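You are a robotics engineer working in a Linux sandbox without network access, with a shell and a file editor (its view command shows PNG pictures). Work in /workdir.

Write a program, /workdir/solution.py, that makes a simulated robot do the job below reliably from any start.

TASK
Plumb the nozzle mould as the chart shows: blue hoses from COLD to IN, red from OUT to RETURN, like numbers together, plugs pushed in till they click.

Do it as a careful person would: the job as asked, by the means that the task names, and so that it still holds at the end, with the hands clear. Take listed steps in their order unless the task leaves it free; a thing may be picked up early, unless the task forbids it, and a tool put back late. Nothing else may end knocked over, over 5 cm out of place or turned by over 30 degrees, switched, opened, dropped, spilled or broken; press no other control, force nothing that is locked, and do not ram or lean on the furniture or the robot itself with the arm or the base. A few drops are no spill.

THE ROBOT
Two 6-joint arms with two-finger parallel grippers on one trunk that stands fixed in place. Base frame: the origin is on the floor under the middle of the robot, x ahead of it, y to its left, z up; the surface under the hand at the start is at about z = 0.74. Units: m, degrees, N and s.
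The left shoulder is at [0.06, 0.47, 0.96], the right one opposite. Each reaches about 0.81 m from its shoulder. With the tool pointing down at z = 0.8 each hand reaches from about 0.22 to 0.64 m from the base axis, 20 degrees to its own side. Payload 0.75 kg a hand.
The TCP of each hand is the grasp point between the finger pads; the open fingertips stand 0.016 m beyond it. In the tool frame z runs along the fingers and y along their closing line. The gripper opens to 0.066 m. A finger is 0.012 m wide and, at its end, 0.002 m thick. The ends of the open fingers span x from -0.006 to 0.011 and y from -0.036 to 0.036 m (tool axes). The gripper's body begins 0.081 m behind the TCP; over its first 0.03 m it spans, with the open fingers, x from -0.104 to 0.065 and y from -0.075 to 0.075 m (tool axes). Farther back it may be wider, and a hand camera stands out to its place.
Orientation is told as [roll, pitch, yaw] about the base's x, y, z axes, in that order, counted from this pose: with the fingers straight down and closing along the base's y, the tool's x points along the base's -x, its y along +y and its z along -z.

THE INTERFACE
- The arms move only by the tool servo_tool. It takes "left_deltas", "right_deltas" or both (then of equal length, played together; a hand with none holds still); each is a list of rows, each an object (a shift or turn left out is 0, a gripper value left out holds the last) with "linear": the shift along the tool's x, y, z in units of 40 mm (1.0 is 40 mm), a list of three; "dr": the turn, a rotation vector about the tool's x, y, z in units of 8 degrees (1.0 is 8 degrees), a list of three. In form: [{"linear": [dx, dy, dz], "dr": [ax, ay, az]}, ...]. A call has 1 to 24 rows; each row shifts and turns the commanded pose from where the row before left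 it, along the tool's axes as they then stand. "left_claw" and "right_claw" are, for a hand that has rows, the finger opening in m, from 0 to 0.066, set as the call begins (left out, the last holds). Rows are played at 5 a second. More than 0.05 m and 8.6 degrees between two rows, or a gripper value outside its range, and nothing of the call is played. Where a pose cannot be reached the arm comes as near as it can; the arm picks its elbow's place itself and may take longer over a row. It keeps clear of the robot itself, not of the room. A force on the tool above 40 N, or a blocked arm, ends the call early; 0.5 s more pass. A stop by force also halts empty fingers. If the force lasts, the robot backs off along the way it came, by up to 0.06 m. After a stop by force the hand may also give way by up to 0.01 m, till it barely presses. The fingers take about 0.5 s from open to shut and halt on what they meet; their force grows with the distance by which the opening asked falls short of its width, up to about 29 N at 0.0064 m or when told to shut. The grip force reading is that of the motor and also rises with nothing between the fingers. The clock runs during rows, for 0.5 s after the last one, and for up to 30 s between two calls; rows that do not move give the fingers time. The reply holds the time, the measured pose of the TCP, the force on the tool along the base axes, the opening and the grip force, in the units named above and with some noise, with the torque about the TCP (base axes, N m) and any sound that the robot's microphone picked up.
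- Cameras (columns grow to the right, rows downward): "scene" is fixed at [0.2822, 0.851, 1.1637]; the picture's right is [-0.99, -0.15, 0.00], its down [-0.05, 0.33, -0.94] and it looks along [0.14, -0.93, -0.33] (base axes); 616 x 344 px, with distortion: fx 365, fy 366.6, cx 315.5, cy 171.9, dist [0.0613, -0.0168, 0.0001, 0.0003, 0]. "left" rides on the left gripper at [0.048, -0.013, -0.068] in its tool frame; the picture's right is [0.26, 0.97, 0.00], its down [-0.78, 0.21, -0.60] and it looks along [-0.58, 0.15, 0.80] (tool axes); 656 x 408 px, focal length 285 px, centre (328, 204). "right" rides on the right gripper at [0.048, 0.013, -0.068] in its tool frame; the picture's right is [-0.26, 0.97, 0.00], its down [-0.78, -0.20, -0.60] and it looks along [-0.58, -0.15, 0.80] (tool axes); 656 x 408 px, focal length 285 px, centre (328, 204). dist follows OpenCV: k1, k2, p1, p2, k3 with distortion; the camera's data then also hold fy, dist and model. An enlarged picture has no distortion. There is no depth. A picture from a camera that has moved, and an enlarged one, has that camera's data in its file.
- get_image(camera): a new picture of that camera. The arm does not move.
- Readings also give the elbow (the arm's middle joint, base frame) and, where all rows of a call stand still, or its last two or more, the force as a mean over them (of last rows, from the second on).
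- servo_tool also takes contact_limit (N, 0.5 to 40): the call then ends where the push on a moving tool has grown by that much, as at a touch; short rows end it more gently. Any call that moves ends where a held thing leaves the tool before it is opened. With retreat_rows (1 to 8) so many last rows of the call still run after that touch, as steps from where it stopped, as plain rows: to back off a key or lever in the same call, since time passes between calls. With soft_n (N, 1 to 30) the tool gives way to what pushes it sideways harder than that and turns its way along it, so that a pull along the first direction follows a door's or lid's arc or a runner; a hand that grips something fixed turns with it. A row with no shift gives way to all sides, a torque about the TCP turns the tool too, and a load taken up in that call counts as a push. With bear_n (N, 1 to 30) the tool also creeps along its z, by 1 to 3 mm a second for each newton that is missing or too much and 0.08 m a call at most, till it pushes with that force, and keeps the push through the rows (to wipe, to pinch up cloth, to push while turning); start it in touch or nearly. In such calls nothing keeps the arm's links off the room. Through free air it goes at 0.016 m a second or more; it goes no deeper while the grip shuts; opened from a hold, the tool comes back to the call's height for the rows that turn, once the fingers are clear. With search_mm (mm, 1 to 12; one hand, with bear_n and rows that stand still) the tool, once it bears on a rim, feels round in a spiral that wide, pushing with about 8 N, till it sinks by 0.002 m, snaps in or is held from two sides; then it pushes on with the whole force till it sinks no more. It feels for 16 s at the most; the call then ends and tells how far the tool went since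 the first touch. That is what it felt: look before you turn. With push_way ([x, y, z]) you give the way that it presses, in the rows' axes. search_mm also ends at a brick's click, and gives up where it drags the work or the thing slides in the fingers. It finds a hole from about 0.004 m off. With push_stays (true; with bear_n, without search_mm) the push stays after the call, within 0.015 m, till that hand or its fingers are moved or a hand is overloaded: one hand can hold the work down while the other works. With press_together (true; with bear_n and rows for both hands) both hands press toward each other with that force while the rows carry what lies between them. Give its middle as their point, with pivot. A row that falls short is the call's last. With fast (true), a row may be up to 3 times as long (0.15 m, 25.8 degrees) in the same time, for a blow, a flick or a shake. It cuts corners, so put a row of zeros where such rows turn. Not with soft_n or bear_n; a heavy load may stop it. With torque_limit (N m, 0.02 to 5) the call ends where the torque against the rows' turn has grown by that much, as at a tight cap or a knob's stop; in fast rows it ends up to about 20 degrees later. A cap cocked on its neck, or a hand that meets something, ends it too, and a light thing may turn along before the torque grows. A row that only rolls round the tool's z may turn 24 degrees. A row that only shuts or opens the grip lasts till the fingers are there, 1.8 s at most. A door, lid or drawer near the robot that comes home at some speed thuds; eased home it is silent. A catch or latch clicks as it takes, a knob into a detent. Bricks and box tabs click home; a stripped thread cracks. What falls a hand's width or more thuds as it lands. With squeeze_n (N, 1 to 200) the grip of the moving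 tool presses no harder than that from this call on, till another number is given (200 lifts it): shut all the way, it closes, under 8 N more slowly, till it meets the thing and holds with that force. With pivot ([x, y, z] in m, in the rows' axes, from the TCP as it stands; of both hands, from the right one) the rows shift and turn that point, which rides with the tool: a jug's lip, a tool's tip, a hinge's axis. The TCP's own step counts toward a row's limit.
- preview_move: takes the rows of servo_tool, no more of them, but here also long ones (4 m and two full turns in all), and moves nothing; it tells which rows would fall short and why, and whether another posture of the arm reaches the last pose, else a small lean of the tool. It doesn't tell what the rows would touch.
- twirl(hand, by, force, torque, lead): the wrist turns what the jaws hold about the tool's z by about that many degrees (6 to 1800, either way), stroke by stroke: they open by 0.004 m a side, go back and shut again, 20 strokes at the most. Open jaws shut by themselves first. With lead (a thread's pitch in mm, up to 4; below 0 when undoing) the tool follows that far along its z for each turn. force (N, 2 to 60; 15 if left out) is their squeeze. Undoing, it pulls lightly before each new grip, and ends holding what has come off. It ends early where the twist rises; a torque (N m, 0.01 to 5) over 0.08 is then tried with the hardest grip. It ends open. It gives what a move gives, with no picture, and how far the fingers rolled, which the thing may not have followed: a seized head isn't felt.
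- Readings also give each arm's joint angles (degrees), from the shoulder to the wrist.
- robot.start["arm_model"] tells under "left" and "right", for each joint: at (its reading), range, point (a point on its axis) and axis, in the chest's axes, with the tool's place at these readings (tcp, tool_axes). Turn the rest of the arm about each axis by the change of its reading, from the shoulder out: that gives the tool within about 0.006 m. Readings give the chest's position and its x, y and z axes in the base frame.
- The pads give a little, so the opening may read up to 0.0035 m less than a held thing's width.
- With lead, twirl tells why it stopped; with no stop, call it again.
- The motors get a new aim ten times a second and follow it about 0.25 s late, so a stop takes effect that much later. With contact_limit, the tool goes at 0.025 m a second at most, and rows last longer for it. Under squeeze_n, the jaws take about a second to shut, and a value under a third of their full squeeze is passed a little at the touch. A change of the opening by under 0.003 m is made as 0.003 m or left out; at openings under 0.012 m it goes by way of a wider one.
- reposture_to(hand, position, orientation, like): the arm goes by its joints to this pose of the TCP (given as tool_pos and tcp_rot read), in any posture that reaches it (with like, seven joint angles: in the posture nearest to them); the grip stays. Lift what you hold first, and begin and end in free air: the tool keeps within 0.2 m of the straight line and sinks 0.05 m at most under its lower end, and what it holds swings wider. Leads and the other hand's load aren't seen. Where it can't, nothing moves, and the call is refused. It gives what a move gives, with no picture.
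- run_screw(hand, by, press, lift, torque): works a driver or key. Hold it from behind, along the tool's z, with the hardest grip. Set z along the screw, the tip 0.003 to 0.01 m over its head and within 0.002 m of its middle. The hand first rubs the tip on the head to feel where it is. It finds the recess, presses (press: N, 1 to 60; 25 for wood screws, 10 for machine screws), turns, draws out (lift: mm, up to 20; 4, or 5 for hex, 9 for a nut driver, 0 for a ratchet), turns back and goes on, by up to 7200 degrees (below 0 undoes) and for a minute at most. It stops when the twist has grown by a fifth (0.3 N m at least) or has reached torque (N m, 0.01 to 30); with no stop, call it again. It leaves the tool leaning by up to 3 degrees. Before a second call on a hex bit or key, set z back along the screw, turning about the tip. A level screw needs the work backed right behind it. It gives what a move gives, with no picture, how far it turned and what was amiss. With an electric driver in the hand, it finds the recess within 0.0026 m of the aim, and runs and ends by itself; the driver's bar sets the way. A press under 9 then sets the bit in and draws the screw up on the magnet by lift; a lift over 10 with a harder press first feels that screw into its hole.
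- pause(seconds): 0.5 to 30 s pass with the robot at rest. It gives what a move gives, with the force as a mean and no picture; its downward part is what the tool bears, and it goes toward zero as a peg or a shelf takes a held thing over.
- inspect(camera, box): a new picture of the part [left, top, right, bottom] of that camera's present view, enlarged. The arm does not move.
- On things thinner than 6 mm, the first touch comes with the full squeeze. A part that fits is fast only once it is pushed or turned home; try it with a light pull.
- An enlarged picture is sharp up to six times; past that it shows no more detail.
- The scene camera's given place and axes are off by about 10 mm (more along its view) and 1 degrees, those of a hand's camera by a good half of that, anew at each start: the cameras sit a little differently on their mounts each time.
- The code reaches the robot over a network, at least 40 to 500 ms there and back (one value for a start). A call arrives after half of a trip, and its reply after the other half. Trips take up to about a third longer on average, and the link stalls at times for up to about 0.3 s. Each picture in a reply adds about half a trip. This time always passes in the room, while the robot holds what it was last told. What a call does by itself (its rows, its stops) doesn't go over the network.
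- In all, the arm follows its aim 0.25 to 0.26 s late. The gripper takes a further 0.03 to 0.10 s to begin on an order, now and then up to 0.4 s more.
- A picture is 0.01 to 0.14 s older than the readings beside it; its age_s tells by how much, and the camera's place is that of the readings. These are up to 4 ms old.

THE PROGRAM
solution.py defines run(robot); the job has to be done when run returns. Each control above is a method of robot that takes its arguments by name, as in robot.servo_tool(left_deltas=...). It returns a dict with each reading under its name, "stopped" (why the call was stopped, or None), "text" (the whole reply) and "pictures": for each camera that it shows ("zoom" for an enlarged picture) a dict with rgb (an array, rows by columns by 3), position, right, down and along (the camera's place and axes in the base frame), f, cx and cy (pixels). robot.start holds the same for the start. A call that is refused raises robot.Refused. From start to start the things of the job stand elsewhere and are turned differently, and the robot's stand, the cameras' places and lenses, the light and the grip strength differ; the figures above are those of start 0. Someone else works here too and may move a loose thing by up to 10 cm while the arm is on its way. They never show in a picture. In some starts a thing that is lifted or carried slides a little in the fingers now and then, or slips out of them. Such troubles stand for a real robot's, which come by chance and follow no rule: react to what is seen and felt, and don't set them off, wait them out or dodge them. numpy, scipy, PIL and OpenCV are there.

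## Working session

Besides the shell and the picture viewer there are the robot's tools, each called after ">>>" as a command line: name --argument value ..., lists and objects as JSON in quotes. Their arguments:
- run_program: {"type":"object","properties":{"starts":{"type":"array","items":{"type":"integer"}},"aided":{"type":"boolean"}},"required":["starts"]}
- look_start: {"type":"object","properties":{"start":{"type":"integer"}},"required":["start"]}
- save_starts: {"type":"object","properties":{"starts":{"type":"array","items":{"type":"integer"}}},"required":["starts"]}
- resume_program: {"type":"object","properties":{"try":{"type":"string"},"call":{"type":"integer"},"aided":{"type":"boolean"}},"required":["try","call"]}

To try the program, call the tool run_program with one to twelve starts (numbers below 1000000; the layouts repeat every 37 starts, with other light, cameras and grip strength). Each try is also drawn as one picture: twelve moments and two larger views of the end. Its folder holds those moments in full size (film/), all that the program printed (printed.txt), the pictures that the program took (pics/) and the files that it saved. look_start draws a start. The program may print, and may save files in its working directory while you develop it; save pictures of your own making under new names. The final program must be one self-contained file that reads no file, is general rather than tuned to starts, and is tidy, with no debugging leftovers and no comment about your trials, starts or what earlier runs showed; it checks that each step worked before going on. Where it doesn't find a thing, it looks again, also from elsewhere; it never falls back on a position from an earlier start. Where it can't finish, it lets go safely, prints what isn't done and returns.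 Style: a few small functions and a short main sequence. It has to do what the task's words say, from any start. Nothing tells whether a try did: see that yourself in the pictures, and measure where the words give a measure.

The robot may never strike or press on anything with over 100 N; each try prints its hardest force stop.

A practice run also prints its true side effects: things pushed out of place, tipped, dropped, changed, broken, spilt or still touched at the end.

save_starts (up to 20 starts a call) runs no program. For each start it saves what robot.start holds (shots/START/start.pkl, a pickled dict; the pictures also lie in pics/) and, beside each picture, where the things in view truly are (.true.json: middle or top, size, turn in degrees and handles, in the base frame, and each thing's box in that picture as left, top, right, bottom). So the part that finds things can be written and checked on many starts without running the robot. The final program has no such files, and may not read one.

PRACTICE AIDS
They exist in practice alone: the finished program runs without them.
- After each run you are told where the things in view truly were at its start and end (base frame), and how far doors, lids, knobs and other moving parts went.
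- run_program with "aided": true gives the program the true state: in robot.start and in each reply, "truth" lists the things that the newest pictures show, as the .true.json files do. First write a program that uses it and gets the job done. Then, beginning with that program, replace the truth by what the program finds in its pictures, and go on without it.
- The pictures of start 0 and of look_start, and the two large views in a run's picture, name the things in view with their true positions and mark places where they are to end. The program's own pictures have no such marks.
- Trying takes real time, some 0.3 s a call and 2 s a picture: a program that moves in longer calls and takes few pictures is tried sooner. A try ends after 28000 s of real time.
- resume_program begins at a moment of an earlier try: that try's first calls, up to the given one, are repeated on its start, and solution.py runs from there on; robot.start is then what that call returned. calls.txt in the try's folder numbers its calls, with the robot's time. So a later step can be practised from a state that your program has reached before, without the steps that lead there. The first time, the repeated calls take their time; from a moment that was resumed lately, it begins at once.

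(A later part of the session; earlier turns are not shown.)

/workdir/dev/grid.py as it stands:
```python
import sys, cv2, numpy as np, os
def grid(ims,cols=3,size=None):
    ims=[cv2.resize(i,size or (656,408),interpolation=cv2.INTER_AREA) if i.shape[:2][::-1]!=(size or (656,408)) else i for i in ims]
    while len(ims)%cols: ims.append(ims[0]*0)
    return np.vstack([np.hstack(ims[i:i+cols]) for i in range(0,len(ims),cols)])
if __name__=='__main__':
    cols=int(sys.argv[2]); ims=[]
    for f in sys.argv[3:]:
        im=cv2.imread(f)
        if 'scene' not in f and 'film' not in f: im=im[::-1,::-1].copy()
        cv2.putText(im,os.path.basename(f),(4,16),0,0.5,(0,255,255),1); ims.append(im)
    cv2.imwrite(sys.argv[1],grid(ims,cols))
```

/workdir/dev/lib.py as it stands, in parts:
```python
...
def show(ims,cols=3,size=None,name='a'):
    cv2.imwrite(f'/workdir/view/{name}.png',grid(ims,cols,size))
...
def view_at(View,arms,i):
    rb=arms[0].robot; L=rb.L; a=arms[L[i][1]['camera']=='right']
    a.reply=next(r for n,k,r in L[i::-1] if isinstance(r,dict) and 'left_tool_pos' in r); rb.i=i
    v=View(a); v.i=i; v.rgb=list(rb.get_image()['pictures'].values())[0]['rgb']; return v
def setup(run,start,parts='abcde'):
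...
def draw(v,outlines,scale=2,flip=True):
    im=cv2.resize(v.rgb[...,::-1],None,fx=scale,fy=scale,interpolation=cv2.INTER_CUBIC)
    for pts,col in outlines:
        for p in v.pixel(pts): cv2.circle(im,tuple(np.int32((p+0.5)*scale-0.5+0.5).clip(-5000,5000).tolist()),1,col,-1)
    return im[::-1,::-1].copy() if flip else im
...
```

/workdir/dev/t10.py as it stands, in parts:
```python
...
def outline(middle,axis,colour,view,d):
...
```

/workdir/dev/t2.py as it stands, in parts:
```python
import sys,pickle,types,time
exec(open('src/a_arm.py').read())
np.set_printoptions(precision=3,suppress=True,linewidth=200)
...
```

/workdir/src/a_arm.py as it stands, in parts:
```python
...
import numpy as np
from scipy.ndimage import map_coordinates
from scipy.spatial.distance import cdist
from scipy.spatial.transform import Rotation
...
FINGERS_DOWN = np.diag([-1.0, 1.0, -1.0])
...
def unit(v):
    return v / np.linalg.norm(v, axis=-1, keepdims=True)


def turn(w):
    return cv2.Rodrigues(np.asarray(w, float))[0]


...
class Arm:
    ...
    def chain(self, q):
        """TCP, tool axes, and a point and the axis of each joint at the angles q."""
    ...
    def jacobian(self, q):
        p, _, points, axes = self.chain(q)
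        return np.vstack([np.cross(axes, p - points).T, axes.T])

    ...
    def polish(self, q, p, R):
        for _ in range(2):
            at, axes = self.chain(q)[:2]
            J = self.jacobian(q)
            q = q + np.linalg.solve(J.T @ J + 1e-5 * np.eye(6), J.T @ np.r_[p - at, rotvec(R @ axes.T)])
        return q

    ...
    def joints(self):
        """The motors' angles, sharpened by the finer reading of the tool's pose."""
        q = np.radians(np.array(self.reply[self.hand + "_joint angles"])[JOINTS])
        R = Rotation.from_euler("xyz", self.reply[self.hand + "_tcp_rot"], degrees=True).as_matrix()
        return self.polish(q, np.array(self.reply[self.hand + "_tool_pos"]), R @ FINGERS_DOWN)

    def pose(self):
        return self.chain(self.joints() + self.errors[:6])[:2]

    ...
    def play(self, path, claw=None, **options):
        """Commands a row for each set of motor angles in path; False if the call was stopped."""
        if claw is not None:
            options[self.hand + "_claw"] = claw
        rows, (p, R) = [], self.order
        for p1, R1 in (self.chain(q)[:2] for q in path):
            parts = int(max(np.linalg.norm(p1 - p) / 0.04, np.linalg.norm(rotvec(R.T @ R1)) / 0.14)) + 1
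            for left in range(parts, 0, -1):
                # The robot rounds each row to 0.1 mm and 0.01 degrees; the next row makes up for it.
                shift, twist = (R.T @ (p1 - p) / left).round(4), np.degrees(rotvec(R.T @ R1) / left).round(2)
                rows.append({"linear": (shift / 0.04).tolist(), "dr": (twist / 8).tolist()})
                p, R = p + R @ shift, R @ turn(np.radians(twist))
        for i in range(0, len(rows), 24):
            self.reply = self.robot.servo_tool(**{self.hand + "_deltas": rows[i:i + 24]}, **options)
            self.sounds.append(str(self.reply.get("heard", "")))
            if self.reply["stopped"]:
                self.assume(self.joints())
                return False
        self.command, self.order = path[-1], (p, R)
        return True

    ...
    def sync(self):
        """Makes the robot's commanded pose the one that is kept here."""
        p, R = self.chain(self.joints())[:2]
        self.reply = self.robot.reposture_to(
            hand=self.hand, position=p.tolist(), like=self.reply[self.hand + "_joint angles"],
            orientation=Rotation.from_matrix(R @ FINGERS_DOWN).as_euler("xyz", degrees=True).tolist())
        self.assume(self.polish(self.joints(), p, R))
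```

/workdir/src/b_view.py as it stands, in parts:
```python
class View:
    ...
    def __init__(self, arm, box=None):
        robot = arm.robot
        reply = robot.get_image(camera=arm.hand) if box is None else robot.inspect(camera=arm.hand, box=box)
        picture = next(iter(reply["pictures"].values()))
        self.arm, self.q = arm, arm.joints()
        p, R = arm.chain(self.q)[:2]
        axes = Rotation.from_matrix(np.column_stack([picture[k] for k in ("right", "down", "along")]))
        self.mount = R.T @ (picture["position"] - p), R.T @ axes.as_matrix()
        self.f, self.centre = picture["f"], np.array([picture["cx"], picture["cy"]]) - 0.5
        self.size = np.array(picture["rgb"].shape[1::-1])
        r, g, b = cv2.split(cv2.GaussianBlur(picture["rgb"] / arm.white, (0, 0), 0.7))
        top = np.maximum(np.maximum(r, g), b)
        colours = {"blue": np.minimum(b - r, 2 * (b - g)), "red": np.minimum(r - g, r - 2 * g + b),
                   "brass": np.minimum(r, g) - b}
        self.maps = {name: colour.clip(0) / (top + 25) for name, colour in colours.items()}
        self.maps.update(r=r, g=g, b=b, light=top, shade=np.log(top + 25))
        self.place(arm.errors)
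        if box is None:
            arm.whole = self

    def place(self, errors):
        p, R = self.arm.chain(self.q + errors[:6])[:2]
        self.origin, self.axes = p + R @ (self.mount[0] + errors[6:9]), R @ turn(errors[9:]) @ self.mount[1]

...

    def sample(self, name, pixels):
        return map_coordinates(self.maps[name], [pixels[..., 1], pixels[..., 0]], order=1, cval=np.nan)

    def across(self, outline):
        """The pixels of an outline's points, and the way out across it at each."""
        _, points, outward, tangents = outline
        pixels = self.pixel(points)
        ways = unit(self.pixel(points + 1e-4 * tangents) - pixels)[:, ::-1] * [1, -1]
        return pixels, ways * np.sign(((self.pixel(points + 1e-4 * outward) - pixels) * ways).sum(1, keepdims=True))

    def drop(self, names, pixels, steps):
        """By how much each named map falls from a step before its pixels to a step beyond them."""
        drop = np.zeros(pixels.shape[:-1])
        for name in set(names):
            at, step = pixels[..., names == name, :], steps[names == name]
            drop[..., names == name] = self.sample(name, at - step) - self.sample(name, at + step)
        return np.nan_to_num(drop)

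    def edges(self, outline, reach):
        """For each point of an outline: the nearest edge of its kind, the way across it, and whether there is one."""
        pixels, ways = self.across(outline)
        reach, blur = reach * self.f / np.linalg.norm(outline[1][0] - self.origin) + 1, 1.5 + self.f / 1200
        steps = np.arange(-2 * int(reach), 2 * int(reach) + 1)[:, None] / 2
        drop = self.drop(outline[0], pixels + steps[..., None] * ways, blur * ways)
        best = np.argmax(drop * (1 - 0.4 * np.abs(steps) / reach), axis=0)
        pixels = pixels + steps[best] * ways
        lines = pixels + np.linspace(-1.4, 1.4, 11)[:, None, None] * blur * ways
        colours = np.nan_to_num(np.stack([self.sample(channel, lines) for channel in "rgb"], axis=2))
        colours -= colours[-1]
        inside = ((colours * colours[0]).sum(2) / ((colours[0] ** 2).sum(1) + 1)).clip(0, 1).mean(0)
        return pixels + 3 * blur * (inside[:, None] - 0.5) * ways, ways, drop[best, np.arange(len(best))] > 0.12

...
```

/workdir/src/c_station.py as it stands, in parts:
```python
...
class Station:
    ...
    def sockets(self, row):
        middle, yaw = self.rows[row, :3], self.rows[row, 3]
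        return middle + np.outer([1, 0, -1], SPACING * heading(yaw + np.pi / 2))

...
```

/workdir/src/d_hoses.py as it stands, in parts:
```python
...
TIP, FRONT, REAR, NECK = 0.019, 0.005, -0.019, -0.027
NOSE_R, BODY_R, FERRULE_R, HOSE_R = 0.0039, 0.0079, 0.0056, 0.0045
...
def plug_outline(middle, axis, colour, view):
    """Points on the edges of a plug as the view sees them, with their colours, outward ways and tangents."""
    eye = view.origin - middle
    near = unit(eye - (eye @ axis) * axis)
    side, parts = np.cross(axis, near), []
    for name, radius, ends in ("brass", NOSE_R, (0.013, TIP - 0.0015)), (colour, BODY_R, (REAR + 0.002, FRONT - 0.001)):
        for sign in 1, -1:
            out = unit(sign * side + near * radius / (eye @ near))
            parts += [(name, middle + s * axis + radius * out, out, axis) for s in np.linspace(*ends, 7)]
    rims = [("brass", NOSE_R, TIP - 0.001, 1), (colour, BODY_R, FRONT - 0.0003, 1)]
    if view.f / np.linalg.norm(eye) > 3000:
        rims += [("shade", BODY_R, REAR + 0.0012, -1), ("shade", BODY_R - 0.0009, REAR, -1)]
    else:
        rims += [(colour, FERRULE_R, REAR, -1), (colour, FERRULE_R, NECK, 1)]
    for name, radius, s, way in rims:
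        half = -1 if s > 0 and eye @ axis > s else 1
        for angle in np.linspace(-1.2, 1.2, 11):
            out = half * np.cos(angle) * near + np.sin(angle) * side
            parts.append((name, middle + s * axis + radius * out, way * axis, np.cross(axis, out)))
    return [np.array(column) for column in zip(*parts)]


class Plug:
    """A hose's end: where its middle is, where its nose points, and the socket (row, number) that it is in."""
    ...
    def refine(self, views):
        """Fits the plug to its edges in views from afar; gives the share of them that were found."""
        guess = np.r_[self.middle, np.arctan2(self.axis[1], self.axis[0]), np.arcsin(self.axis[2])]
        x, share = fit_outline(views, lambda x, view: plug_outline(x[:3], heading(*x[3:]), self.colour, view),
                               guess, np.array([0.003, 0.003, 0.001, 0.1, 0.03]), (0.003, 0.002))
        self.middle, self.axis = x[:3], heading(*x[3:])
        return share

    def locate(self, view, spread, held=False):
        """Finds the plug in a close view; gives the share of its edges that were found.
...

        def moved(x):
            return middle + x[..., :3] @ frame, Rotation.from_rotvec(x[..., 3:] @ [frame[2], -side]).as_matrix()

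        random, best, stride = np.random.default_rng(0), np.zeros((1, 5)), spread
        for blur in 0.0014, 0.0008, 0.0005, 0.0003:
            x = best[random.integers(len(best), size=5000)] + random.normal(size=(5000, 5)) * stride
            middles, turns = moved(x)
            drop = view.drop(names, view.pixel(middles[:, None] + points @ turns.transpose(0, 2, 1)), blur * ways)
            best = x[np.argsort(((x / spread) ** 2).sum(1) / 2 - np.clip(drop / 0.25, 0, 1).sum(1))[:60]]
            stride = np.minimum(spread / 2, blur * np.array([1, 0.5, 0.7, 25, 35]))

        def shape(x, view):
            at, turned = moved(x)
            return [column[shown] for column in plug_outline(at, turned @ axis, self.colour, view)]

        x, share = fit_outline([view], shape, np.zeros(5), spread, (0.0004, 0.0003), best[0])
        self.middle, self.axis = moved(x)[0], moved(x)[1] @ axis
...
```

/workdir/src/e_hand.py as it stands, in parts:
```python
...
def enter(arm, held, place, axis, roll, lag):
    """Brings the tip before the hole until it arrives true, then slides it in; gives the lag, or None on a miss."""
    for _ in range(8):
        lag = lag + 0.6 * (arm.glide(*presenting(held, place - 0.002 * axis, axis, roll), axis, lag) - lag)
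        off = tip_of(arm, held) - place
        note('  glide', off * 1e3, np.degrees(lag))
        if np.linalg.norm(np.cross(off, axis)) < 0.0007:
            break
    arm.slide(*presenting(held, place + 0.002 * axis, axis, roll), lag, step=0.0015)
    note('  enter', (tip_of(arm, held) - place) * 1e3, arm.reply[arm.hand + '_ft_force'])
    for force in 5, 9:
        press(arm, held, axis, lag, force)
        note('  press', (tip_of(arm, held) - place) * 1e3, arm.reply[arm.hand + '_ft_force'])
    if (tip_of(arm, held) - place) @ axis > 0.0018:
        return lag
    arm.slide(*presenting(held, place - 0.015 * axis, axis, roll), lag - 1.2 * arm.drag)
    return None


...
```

View /workdir/view/a.png

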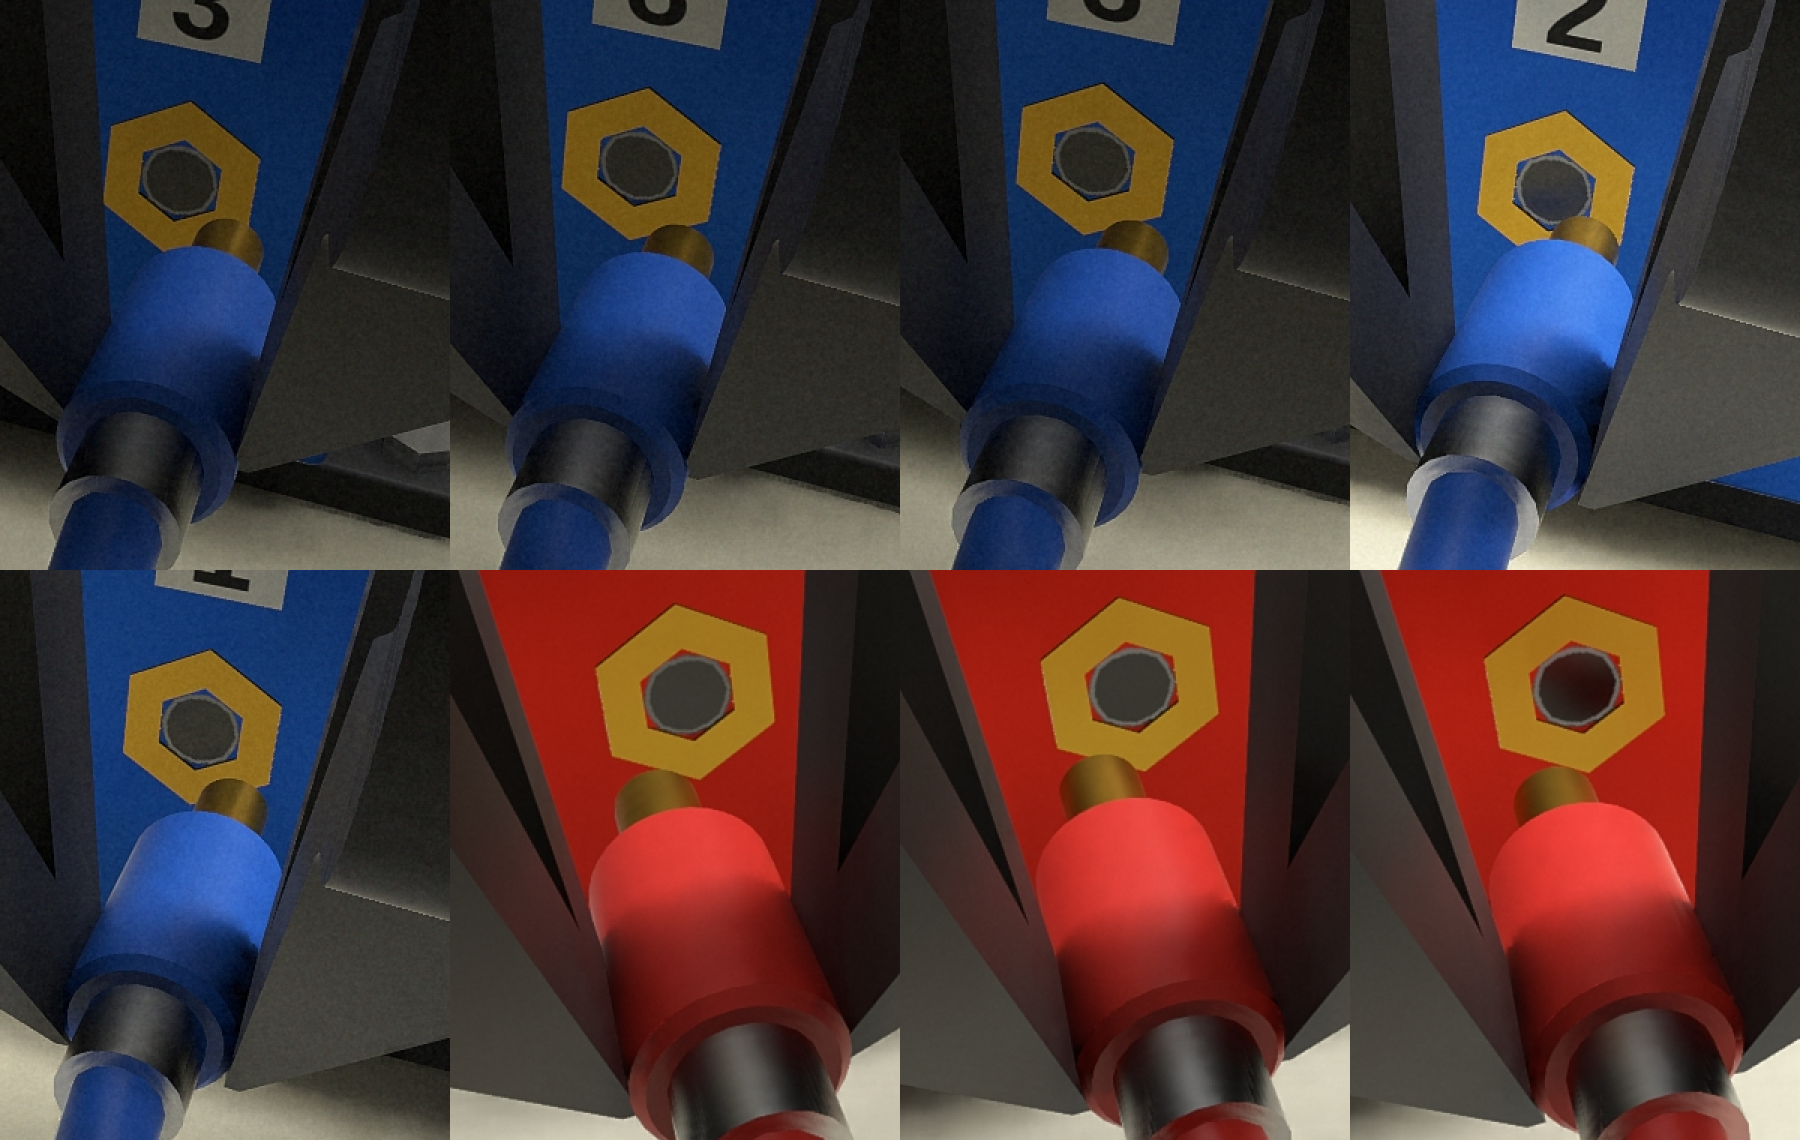

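```bash
cd /workdir; python3 - <<'EOF'
s=open('src/b_view.py').read()
old=s[s.index("        r, g, b = cv2.split("):s.index("        self.place(arm.errors)\n        if box")]
new='''        rgb = cv2.GaussianBlur(picture["rgb"] / arm.white, (0, 0), 0.7)
        (r, g, b), light = cv2.split(rgb), rgb.max(2)
        colours = {"blue": np.minimum(b - r, 2 * (b - g)), "red": np.minimum(r - g, r - 2 * g + b),
                   "brass": np.minimum(r, g) - b}
        self.maps = {name: colour.clip(0) / (light + 25) for name, colour in colours.items()}
        self.maps.update(rgb=rgb, light=light, tone=np.log(rgb + 15))
'''
s=s.replace(old,new)
old=s[s.index("    def sample(self"):s.index("    def across(self")]
new='''    def sample(self, name, pixels):
        """A map's values at pixels; nan outside the picture."""
        image, count = self.maps[name], pixels.size // 2
        places = np.resize(np.float32(pixels), (count // 256 + 1, 256, 2))
        values = cv2.remap(np.float32(image), places, None, cv2.INTER_LINEAR, borderValue=[np.nan] * 4)
        return values.reshape(-1, *image.shape[2:])[:count].reshape(pixels.shape[:-1] + image.shape[2:])

'''
s=s.replace(old,new)
old=s[s.index("    def drop(self"):s.index("    def edges(self")]
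new='''    def contrast(self, names, pixels, steps):
        """How clear an edge lies between a step before each pixel and a step beyond: any edge, or the named colour's."""
        inner, outer = pixels - steps, pixels + steps
        contrast = np.tanh(np.linalg.norm(self.sample("tone", inner) - self.sample("tone", outer), axis=-1) / 0.5)
        for name in set(names) - {"any"}:
            own = names == name
            drop = self.sample(name, inner[..., own, :]) - self.sample(name, outer[..., own, :])
            contrast[..., own] += np.tanh(drop.clip(0) / 0.25)
        return np.nan_to_num(contrast)

'''
s=s.replace(old,new)
s=s.replace("drop = self.drop(outline[0], pixels","contrast = self.contrast(outline[0], pixels").replace("np.argmax(drop * (1 - 0.4","np.argmax(contrast * (1 - 0.3")
s=s.replace('np.nan_to_num(np.stack([self.sample(channel, lines) for channel in "rgb"], axis=2))','np.nan_to_num(self.sample("rgb", lines))')
s=s.replace("drop[best, np.arange(len(best))] > 0.12","contrast[best, np.arange(len(best))] > 0.3")
open('src/b_view.py','w').write(s)
s=open('src/d_hoses.py').read()
old=s[s.index('    if view.f / np.linalg.norm(eye) > 3000'):s.index("    for name, radius, s, way in rims")]
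new='''    rims += [(colour, FERRULE_R, REAR, -1), ("any", FERRULE_R, NECK, 1)]
    if view.f / np.linalg.norm(eye) > 3000:
        rims += [("any", BODY_R, REAR + 0.0012, -1), ("any", BODY_R - 0.0009, REAR, -1)]
'''
s=s.replace(old,new)
s=s.replace("drop = view.drop(","contrast = view.contrast(").replace("np.clip(drop / 0.25, 0, 1).sum(1)","contrast.sum(1)")
open('src/d_hoses.py','w').write(s)
s=open('src/a_arm.py').read().replace("from scipy.ndimage import map_coordinates\n","")
open('src/a_arm.py','w').write(s)
EOF
cd dev; cat > t9.py <<'EOF'
from lib import *
ns,L,arms,st=setup(sys.argv[1],sys.argv[2]); globals().update(ns)
ims=[]; rng=np.random.default_rng(1); np.set_printoptions(precision=1)
for i,(n,k,r) in enumerate(L):
    if n!='note': continue
    if k=='MOVE': col='blue' if r[1][0]<2 else 'red'; socket=r[1]
    if k=='hover':
        v=view_at(View,arms,i-1); a=v.arm; P=Plug(col,r[2]+[0.002,-0.002,0],r[3]); hs=P.locate(v,(0.004,0.004,0.002,0.12,0.04)); hd=(P.middle-r[2])*1e3
    if k=='  grip':
        a.reply=L[i-1][2]; p,R=a.pose(); held=R.T@(P.middle-p)*[1,0,1],unit(R.T@P.axis*[1,0,1]); print('hover',round(hs,2),hd,held[0]*1e3,held[1]*57)
    if k=='line':
        v=view_at(View,arms,i-1); p,R=a.pose(); out=[]
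        for _ in range(5):
            t=time.time()
            Q=Plug(col,p+R@(held[0]+rng.normal(size=3)*[.002,0,.002]),R@unit(held[1]+rng.normal(size=3)*[.06,0,.06])); s=Q.locate(v,(0.003, 0.0007, 0.0025, 0.015, 0.12),True)
            out.append(np.r_[R.T@(Q.middle-p)*1e3,R.T@Q.axis*57,R.T@(Q.middle+TIP*Q.axis-p)*1e3])
        seen,ss=st.refine(v,socket)
        print('   ',i,socket,round(s,2),np.median(out,0)[:6],np.std(out,0)[3:],round(time.time()-t,2),round(ss,2),(seen-st.sockets(socket[0])[socket[1]])*1e3)
        o=plug_outline(Q.middle,Q.axis,col,v); e,_,ok=v.edges(o,0.0003)
        im=draw(v,[(o[1],(0,255,0))],2,False)
        ims.append(im[::-1,::-1][220:790,450:870])
show(ims[3:11],4,(420,570))
EOF
python3 t9.py 23 0
cat > t12.py <<'EOF'
from lib import *
ns,L,arms,st=setup(23,0); globals().update(ns); np.set_printoptions(precision=2)
D={a.hand:[] for a in arms}
for a in arms:
    p=None
    for i,(n,k,r) in enumerate(L):
        if n=='reposture_to' and k['hand']==a.hand:
            p=np.array(k['position']); R=Rotation.from_euler('xyz',k['orientation'],degrees=True).as_matrix()@FINGERS_DOWN
        if n=='servo_tool' and a.hand+'_deltas' in k:
            for row in k[a.hand+'_deltas']:
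                p=p+R@np.array(row['linear'])*0.04; R=R@turn(np.radians(np.array(row['dr'])*8))
            a.reply=r; q=a.joints()
            if r['stopped']: p,R=a.chain(q)[:2]; continue
            if i+1<len(L) and L[i+1][0]=='note' and L[i+1][1] in('  push','  press','  enter','  glide'):
                c=a.polish(a.polish(q,p,R),p,R); J=a.jacobian(q)
                D[a.hand].append(np.r_[c-q,-J.T@np.r_[r[a.hand+'_ft_force'],r[a.hand+'_torque']]])
    X=np.array(D[a.hand]); 
    for j in range(6):
        k,b=np.polyfit(X[:,j],X[:,6+j],1); print(a.hand,j,round(k),round(b,2),'sd',np.std(X[:,6+j]-k*X[:,j]-b).round(2),'range',np.degrees(np.ptp(X[:,j])).round(1))
import matplotlib; matplotlib.use('Agg'); import matplotlib.pyplot as plt
f,ax=plt.subplots(2,6,figsize=(18,6))
for r,h in enumerate(D):
    X=np.array(D[h])
    for j in range(6): ax[r,j].plot(np.degrees(X[:,j]),X[:,6+j],'.'); ax[r,j].grid()
plt.tight_layout(); plt.savefig('/workdir/view/b.png',dpi=80)
EOF
python3 t12.py
```

```text
hover 0.96 [-0.2  0.1  0.2] [-10.6  -0.   18.8] [-46.9  -0.   32.3]
    31 (1, 0) 0.81 [-10.9   0.4  19.  -47.1  -0.2  32.1] [0.  0.  0.  0.1 0.  0.1] 0.3 1.0 [-0.1 -0.1 -0.2]
hover 0.93 [-0.1  0.1  0.1] [-9.2  0.  17.9] [-46.9  -0.   32.3]
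    89 (1, 1) 0.8 [ -9.   -0.5  16.8 -47.1  -0.2  32.2] [0.  0.  0.1 0.2 0.  0.2] 0.4 0.67 [-0.1 -0.1  0.3]
hover 0.96 [-0.1  0.1  0.1] [-7.   0.  20.3] [-46.4  -0.   33.1]
    148 (1, 2) 0.76 [ -6.6   0.4  18.9 -46.3  -1.3  33.3] [0.  0.  0.  0.1 0.  0.1] 0.3 1.0 [-0.3 -0.   0.1]
hover 0.9 [-0.  -0.2  0.3] [-5.5 -0.  18.5] [-51.4   0.   24.6]
    199 (0, 2) 0.9 [ -4.7  -0.2  18.1 -51.6   0.4  24.1] [0.  0.  0.1 0.1 0.  0.1] 0.32 0.89 [-0.3  0.1 -0. ]
    211 (0, 2) 0.89 [ -4.5   0.1  18.  -51.6   0.2  24.3] [0.  0.  0.1 0.1 0.  0.1] 0.29 0.94 [-0.3  0.1 -0.1]
    229 (0, 2) 0.87 [ -4.6  -0.2  18.3 -51.7   0.1  24.1] [0.  0.1 0.1 0.1 0.  0.2] 0.33 0.94 [-0.2 -0.2 -0.2]
hover 0.95 [-0.2 -0.2  0.3] [-8.9  0.  16.6] [-51.7   0.   24.1]
    287 (0, 1) 0.87 [ -8.1  -0.4  15.2 -51.5   0.1  24.4] [0.  0.  0.1 0.1 0.  0.2] 0.3 0.78 [-0.2 -0.1 -0.2]
hover 0.93 [-0.2 -0.3  0.4] [-8.9  0.  16. ] [-53.5   0.   19.7]
    345 (0, 0) 0.94 [ -8.6  -0.2  14.7 -53.4   0.3  19.8] [0.  0.  0.  0.1 0.  0.1] 0.29 0.83 [-0.4  0.1 -0.4]
hover 0.83 [ 0.1  0.1 -0.2] [-9.3  0.  18.6] [-53.6  -0.   19.3]
    402 (2, 2) 0.94 [ -8.8   0.6  17.1 -54.2  -0.2  17.7] [0. 0. 0. 0. 0. 0.] 0.34 1.0 [-0.4 -0.1 -0.2]
hover 1.0 [-0.1 -0.   0.1] [-9.5  0.  15.1] [-53.5  -0.   19.6]
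hover 0.88 [-0.  -0.   0.1] [-8.4 -0.  15.5] [-53.5  -0.   19.6]
    477 (2, 1) 0.91 [ -9.2   0.6  13.7 -54.1   0.   18. ] [0. 0. 0. 0. 0. 0.] 0.31 0.89 [-0.2  0.1 -0.2]
hover 0.45 [ 0.  0. -0.] [-9.5  0.  19.9] [-46.8   0.   32.6]
    529 (2, 0) 0.77 [ -8.5   0.4  18.5 -47.2   0.2  31.9] [0. 0. 0. 0. 0. 0.] 0.3 0.72 [-0.1 -0.3 -0. ]
hover 1.0 [0.  0.2 0.3] [-6.7  0.  14.5] [-53.4   0.   20.1]
    585 (3, 0) 0.89 [ -5.    0.3  13.3 -53.2  -0.7  20.4] [0.  0.  0.1 0.1 0.  0.1] 0.32 1.0 [-0.6  0.  -0.2]
hover 1.0 [-0.2  0.2  0.3] [-7.7 -0.  16.4] [-53.3  -0.   20.1]
    641 (3, 1) 0.91 [ -8.5   0.2  16.3 -54.4  -0.7  17.1] [0.  0.  0.1 0.1 0.  0.1] 0.41 0.89 [-0.5 -0.  -0. ]
hover 0.99 [-0.1  0.1  0.2] [-8.7 -0.  15.7] [-53.6  -0.   19.4]
    699 (3, 2) 0.86 [ -7.8   0.3  14.4 -53.4  -0.6  20. ] [0.  0.  0.1 0.1 0.  0.1] 0.29 1.0 [-0.6  0.2 -0. ]
left 0 65 0.2 sd 0.49 range 7.3
left 1 189 -1.84 sd 1.85 range 2.5
left 2 262 -1.44 sd 2.0 range 3.3
left 3 58 0.03 sd 0.42 range 3.8
left 4 132 -2.2 sd 0.93 range 2.9
left 5 5 -0.01 sd 0.08 range 2.0
right 0 64 0.3 sd 0.54 range 7.3
right 1 100 -2.24 sd 2.07 range 2.4
right 2 230 -0.77 sd 2.06 range 4.0
right 3 40 -0.12 sd 0.67 range 4.3
right 4 141 -2.13 sd 1.06 range 2.5
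right 5 2 -0.01 sd 0.08 range 2.8Traceback (most recent call last):
  File "/workdir/dev/t12.py", line 20, in <module>
    import matplotlib; matplotlib.use('Agg'); import matplotlib.pyplot as plt
    ^^^^^^^^^^^^^^^^^
ModuleNotFoundError: No module named 'matplotlib'
```

View /workdir/view/a.png

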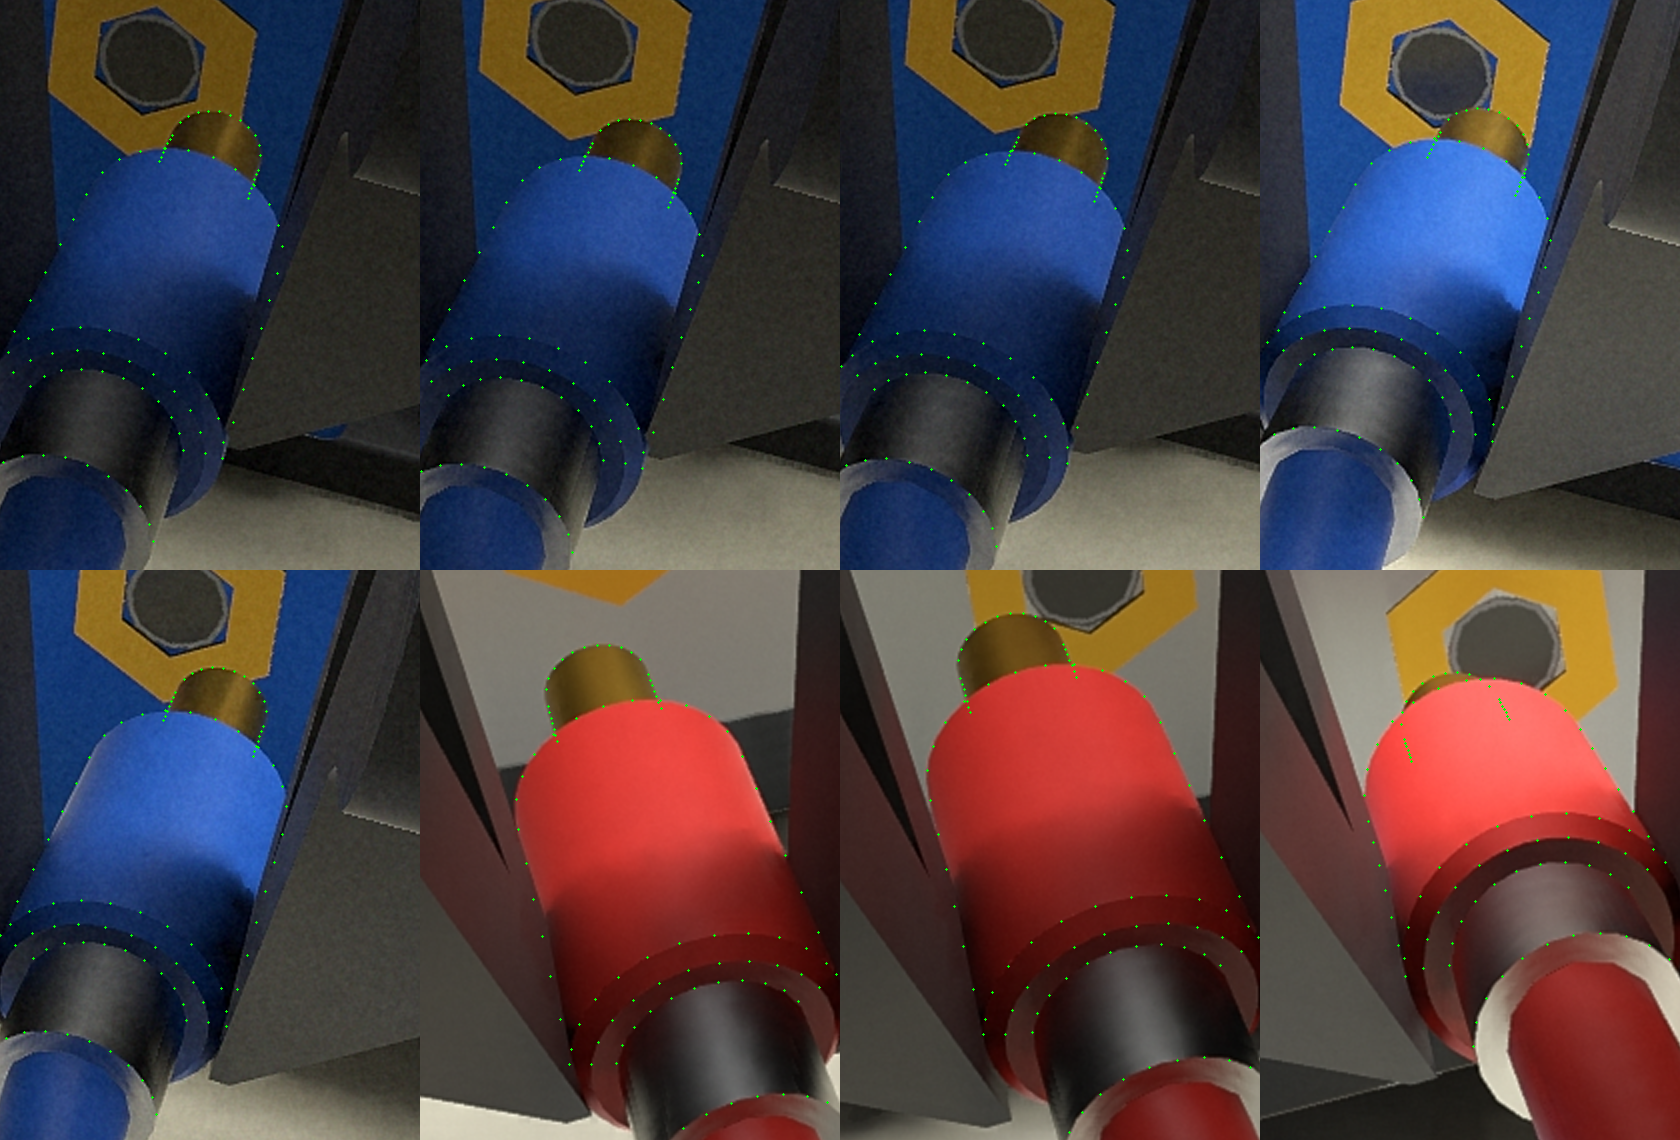

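```bash
cd /workdir; ls; ls src dev; wc -l src/*; cat src/a_arm.py
```

```text
dev
pics
runs
shots
solution.py
src
start0
view
dev:
U.pkl
X.pkl
ba1.py
ba2.py
ba3.py
base.py
build.sh
cal14.pkl
col.py
exp.sh
exp1.py
exp2.py
exp3.py
exp4.py
exp5.py
exp6.py
exp7.py
exp8.py
exp9.py
footer.py
grid.py
kin.py
layouts.py
lib.py
mont.py
resume.py
showlog.py
st0.py
sv1.py
sv2.py
sv3.py
t10.py
t11.py
t12.py
t2.py
t3.py
t4.py
t5.py
t6.py
t7.py
t8.py
t9.py
t_arm.py
vis.py

src:
a_arm.py
b_view.py
c_station.py
d_hoses.py
e_hand.py
f_job.py
  209 src/a_arm.py
  142 src/b_view.py
  104 src/c_station.py
  166 src/d_hoses.py
  166 src/e_hand.py
   88 src/f_job.py
  875 total
"""Plumbs the nozzle mould: blue hoses from COLD n to IN n, red ones from OUT n to RETURN n."""
import copy
import itertools

import cv2
import numpy as np
from scipy.spatial.distance import cdist
from scipy.spatial.transform import Rotation

UP = np.array([0.0, 0.0, 1.0])
FINGERS_DOWN = np.diag([-1.0, 1.0, -1.0])
JOINTS = [0, 1, 3, 4, 5, 6]                 # the third of the seven readings is no joint
STIFFNESS = np.array([75.0, 265.0, 260.0, 65.0, 175.0, 30.0])       # N m / rad
SLACK = np.radians([0.7, 1.0, 0.6, 0.6, 0.4, 0.7])                  # how far friction lets each joint trail
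SAG = np.radians([0.0, -0.3, -0.7, 0.0, 0.2, 0.0])                  # the usual lag when reaching forward or down
OPEN, AJAR = 0.066, 0.022
LENS, SIGHT = np.array([0.048, 0.0, -0.068]), np.array([-0.58, 0.0, 0.815])     # in the tool's axes
TABLE, TABLE_COLOUR = 0.74, np.array([1.0, 0.985, 0.935])


def unit(v):
    return v / np.linalg.norm(v, axis=-1, keepdims=True)


def turn(w):
    return cv2.Rodrigues(np.asarray(w, float))[0]


def rotvec(R):
    return Rotation.from_matrix(R).as_rotvec()


def heading(yaw, rise=0.0):
    return np.array([np.cos(yaw) * np.cos(rise), np.sin(yaw) * np.cos(rise), np.sin(rise)])


def attitude(axis, pitch, roll=0.0):
    """Tool axes for holding a rod along axis, leaning back by pitch and sideways by roll."""
    side = unit(np.cross(UP, axis))
    level = np.column_stack([axis, side, np.cross(axis, side)])
    return level @ Rotation.from_euler("XY", [roll, -pitch], degrees=True).as_matrix() @ FINGERS_DOWN


class Arm:
    """One arm, addressed by its true pose: the readings plus the errors that calibrate() finds."""

    def __init__(self, robot, hand):
        self.robot, self.hand, self.reply = robot, hand, robot.start
        model = robot.start["arm_model"][hand]
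        chest, origin = np.array(robot.start["chest axes"]).T, np.array(robot.start["chest position"])
        self.limits = np.radians(np.array(model["range"])[JOINTS])
        self.points = np.array(model["point"])[JOINTS] @ chest.T + origin
        self.axes = unit(np.array(model["axis"])[JOINTS] @ chest.T)
        self.tcp = chest @ model["tcp"] + origin
        self.tool = Rotation.from_matrix(chest @ np.array(model["tool_axes"]).T).as_matrix()
        self.tcp, self.tool, self.points, self.axes = self.chain(-np.radians(np.array(model["at"])[JOINTS]))
        self.errors = np.zeros(12)          # joint offsets, camera shift, camera turn
        self.assume(self.joints())
        self.sounds = []
        self.side = np.sign(self.points[0, 1])
        pixels = robot.start["pictures"][hand]["rgb"].reshape(-1, 3)
        table = np.median(pixels[pixels.min(1) > np.percentile(pixels.min(1), 70)], axis=0)
        self.white = (table / table[0] / TABLE_COLOUR).astype(np.float32)

    def chain(self, q):
        """TCP, tool axes, and a point and the axis of each joint at the angles q."""
        R, t, points, axes = np.eye(3), np.zeros(3), [], []
        for point, axis, angle in zip(self.points, self.axes, q):
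            points.append(R @ point + t)
            axes.append(R @ axis)
            R = R @ turn(axis * angle)
            t = points[-1] - R @ point
        return R @ self.tcp + t, R @ self.tool, np.array(points), np.array(axes)

    def jacobian(self, q):
        p, _, points, axes = self.chain(q)
        return np.vstack([np.cross(axes, p - points).T, axes.T])

    def solve(self, p, R, flip=1):
        """Joint angles for a pose, elbow up, wrist bent to the side flip; None out of reach."""
        shoulder, elbow, wrist = self.points[[1, 2, 4]]
        goal = p + R @ self.tool.T @ (wrist - self.tcp) - shoulder
        upper, fore = elbow - shoulder, wrist - elbow
        a, b = np.linalg.norm(upper), np.linalg.norm(fore)
        bend = (goal @ goal - a * a - b * b) / (2 * a * b)
        if abs(bend) > 0.995:
            return None

        def angle(axis, u, v):
            return np.arctan2(axis @ np.cross(u, v), u @ v - (u @ axis) * (v @ axis))

        q1 = angle(self.axes[0], np.cross(self.axes[1], UP), goal)
        q3 = np.arccos(bend) - angle(self.axes[2], upper, fore)
        swing, fold = turn(self.axes[0] * q1), turn(self.axes[2] * q3)
        q2 = angle(self.axes[1], upper + fold @ fore, swing.T @ goal)
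        rest = (swing @ turn(self.axes[1] * q2) @ fold).T @ R @ self.tool.T
        frame = np.column_stack([self.axes[3], self.axes[4], np.cross(self.axes[3], self.axes[4])])
        m = frame.T @ rest @ frame
        q = np.array([q1, q2, q3, np.arctan2(flip * m[1, 0], -flip * m[2, 0]),
                      flip * np.arccos(np.clip(m[0, 0], -1, 1)), np.arctan2(flip * m[0, 1], flip * m[0, 2])])
        return self.polish(q, p, R)

    def polish(self, q, p, R):
        for _ in range(2):
            at, axes = self.chain(q)[:2]
            J = self.jacobian(q)
            q = q + np.linalg.solve(J.T @ J + 1e-5 * np.eye(6), J.T @ np.r_[p - at, rotvec(R @ axes.T)])
        return q

    def ease(self, p, R):
        """Degrees to spare at a pose before a joint's limit, a straight elbow or a straight wrist."""
        q = self.solve(p, R)
        if q is None:
            return -90.0
        spare = np.degrees(np.r_[q - self.limits[:, 0], self.limits[:, 1] - q, q[2], q[4]])
        return (spare - np.r_[np.zeros(12), 20, 8]).min()

    def joints(self):
        """The motors' angles, sharpened by the finer reading of the tool's pose."""
        q = np.radians(np.array(self.reply[self.hand + "_joint angles"])[JOINTS])
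        R = Rotation.from_euler("xyz", self.reply[self.hand + "_tcp_rot"], degrees=True).as_matrix()
        return self.polish(q, np.array(self.reply[self.hand + "_tool_pos"]), R @ FINGERS_DOWN)

    def pose(self):
        return self.chain(self.joints() + self.errors[:6])[:2]

    def width(self):
        return self.reply[self.hand + "_grip_width"]

    def assume(self, q):
        """Takes these angles as the command that the next rows start from."""
        self.command, self.order = q, self.chain(q)[:2]

    def play(self, path, claw=None, **options):
        """Commands a row for each set of motor angles in path; False if the call was stopped."""
        if claw is not None:
            options[self.hand + "_claw"] = claw
        rows, (p, R) = [], self.order
        for p1, R1 in (self.chain(q)[:2] for q in path):
            parts = int(max(np.linalg.norm(p1 - p) / 0.04, np.linalg.norm(rotvec(R.T @ R1)) / 0.14)) + 1
            for left in range(parts, 0, -1):
                # The robot rounds each row to 0.1 mm and 0.01 degrees; the next row makes up for it.
                shift, twist = (R.T @ (p1 - p) / left).round(4), np.degrees(rotvec(R.T @ R1) / left).round(2)
                rows.append({"linear": (shift / 0.04).tolist(), "dr": (twist / 8).tolist()})
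                p, R = p + R @ shift, R @ turn(np.radians(twist))
        for i in range(0, len(rows), 24):
            self.reply = self.robot.servo_tool(**{self.hand + "_deltas": rows[i:i + 24]}, **options)
            self.sounds.append(str(self.reply.get("heard", "")))
            if self.reply["stopped"]:
                self.assume(self.joints())
                return False
        self.command, self.order = path[-1], (p, R)
        return True

    def line(self, q0, q1, step):
        """Angles that take the TCP straight from q0 to q1 while the wrist's joints turn evenly."""
        (p0, R0), (p1, R1) = self.chain(q0)[:2], self.chain(q1)[:2]
        n = int(max(np.linalg.norm(p1 - p0) / step, np.abs(q1 - q0).max() / 0.12,
                    np.linalg.norm(rotvec(R0.T @ R1)) / 0.1)) + 1
        path = []
        for share in np.arange(1, n + 1) / n:
            q = q0 + share * (q1 - q0)
            for _ in range(3):
                J = self.jacobian(q)[:3, :3]
                miss = p0 + share * (p1 - p0) - self.chain(q)[0]
                q[:3] += np.linalg.solve(J.T @ J + 1e-4 * np.eye(3), J.T @ miss)
            path.append(q)
        return path

    def go(self, *poses, step=0.035, **options):
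        """Moves through true poses (position, tool axes); False if it did not get there."""
        path = [self.command]
        for p, R in poses:
            q = self.solve(p, R)
            if q is None:
                return False
            path += self.line(path[-1], q - self.errors[:6], step)
        return self.play(path[1:], **options)

    def aim(self, p, R):
        return self.solve(p, R) - self.errors[:6]

    def glide(self, p, R, way, lag=None):
        """Backs off and eases up to a pose along way, so that each joint trails by an amount that repeats.

        Leads the command by lag, and gives the lag that it met."""
        goal = self.aim(p, R)
        rates = np.linalg.solve(self.jacobian(goal), np.r_[way, 0, 0, 0])
        if lag is None:
            self.drag, lag = np.sign(rates) * SLACK, SAG
        back = 0.012 * rates + 2.2 * self.drag
        self.play(self.line(self.command, goal + lag - back, 0.02)
                  + [goal + lag - share ** 2 * back for share in np.linspace(1, 0, 11)])
        return self.command - self.joints()

    def slide(self, p, R, lag, step=0.004, **options):
        """Goes on from a glide, along the same way."""
        return self.play(self.line(self.command, self.aim(p, R) + lag, step), **options)

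    def grip(self, opening):
        return self.play([self.command] * 3, claw=opening)

    def sync(self):
        """Makes the robot's commanded pose the one that is kept here."""
        p, R = self.chain(self.joints())[:2]
        self.reply = self.robot.reposture_to(
            hand=self.hand, position=p.tolist(), like=self.reply[self.hand + "_joint angles"],
            orientation=Rotation.from_matrix(R @ FINGERS_DOWN).as_euler("xyz", degrees=True).tolist())
        self.assume(self.polish(self.joints(), p, R))
```

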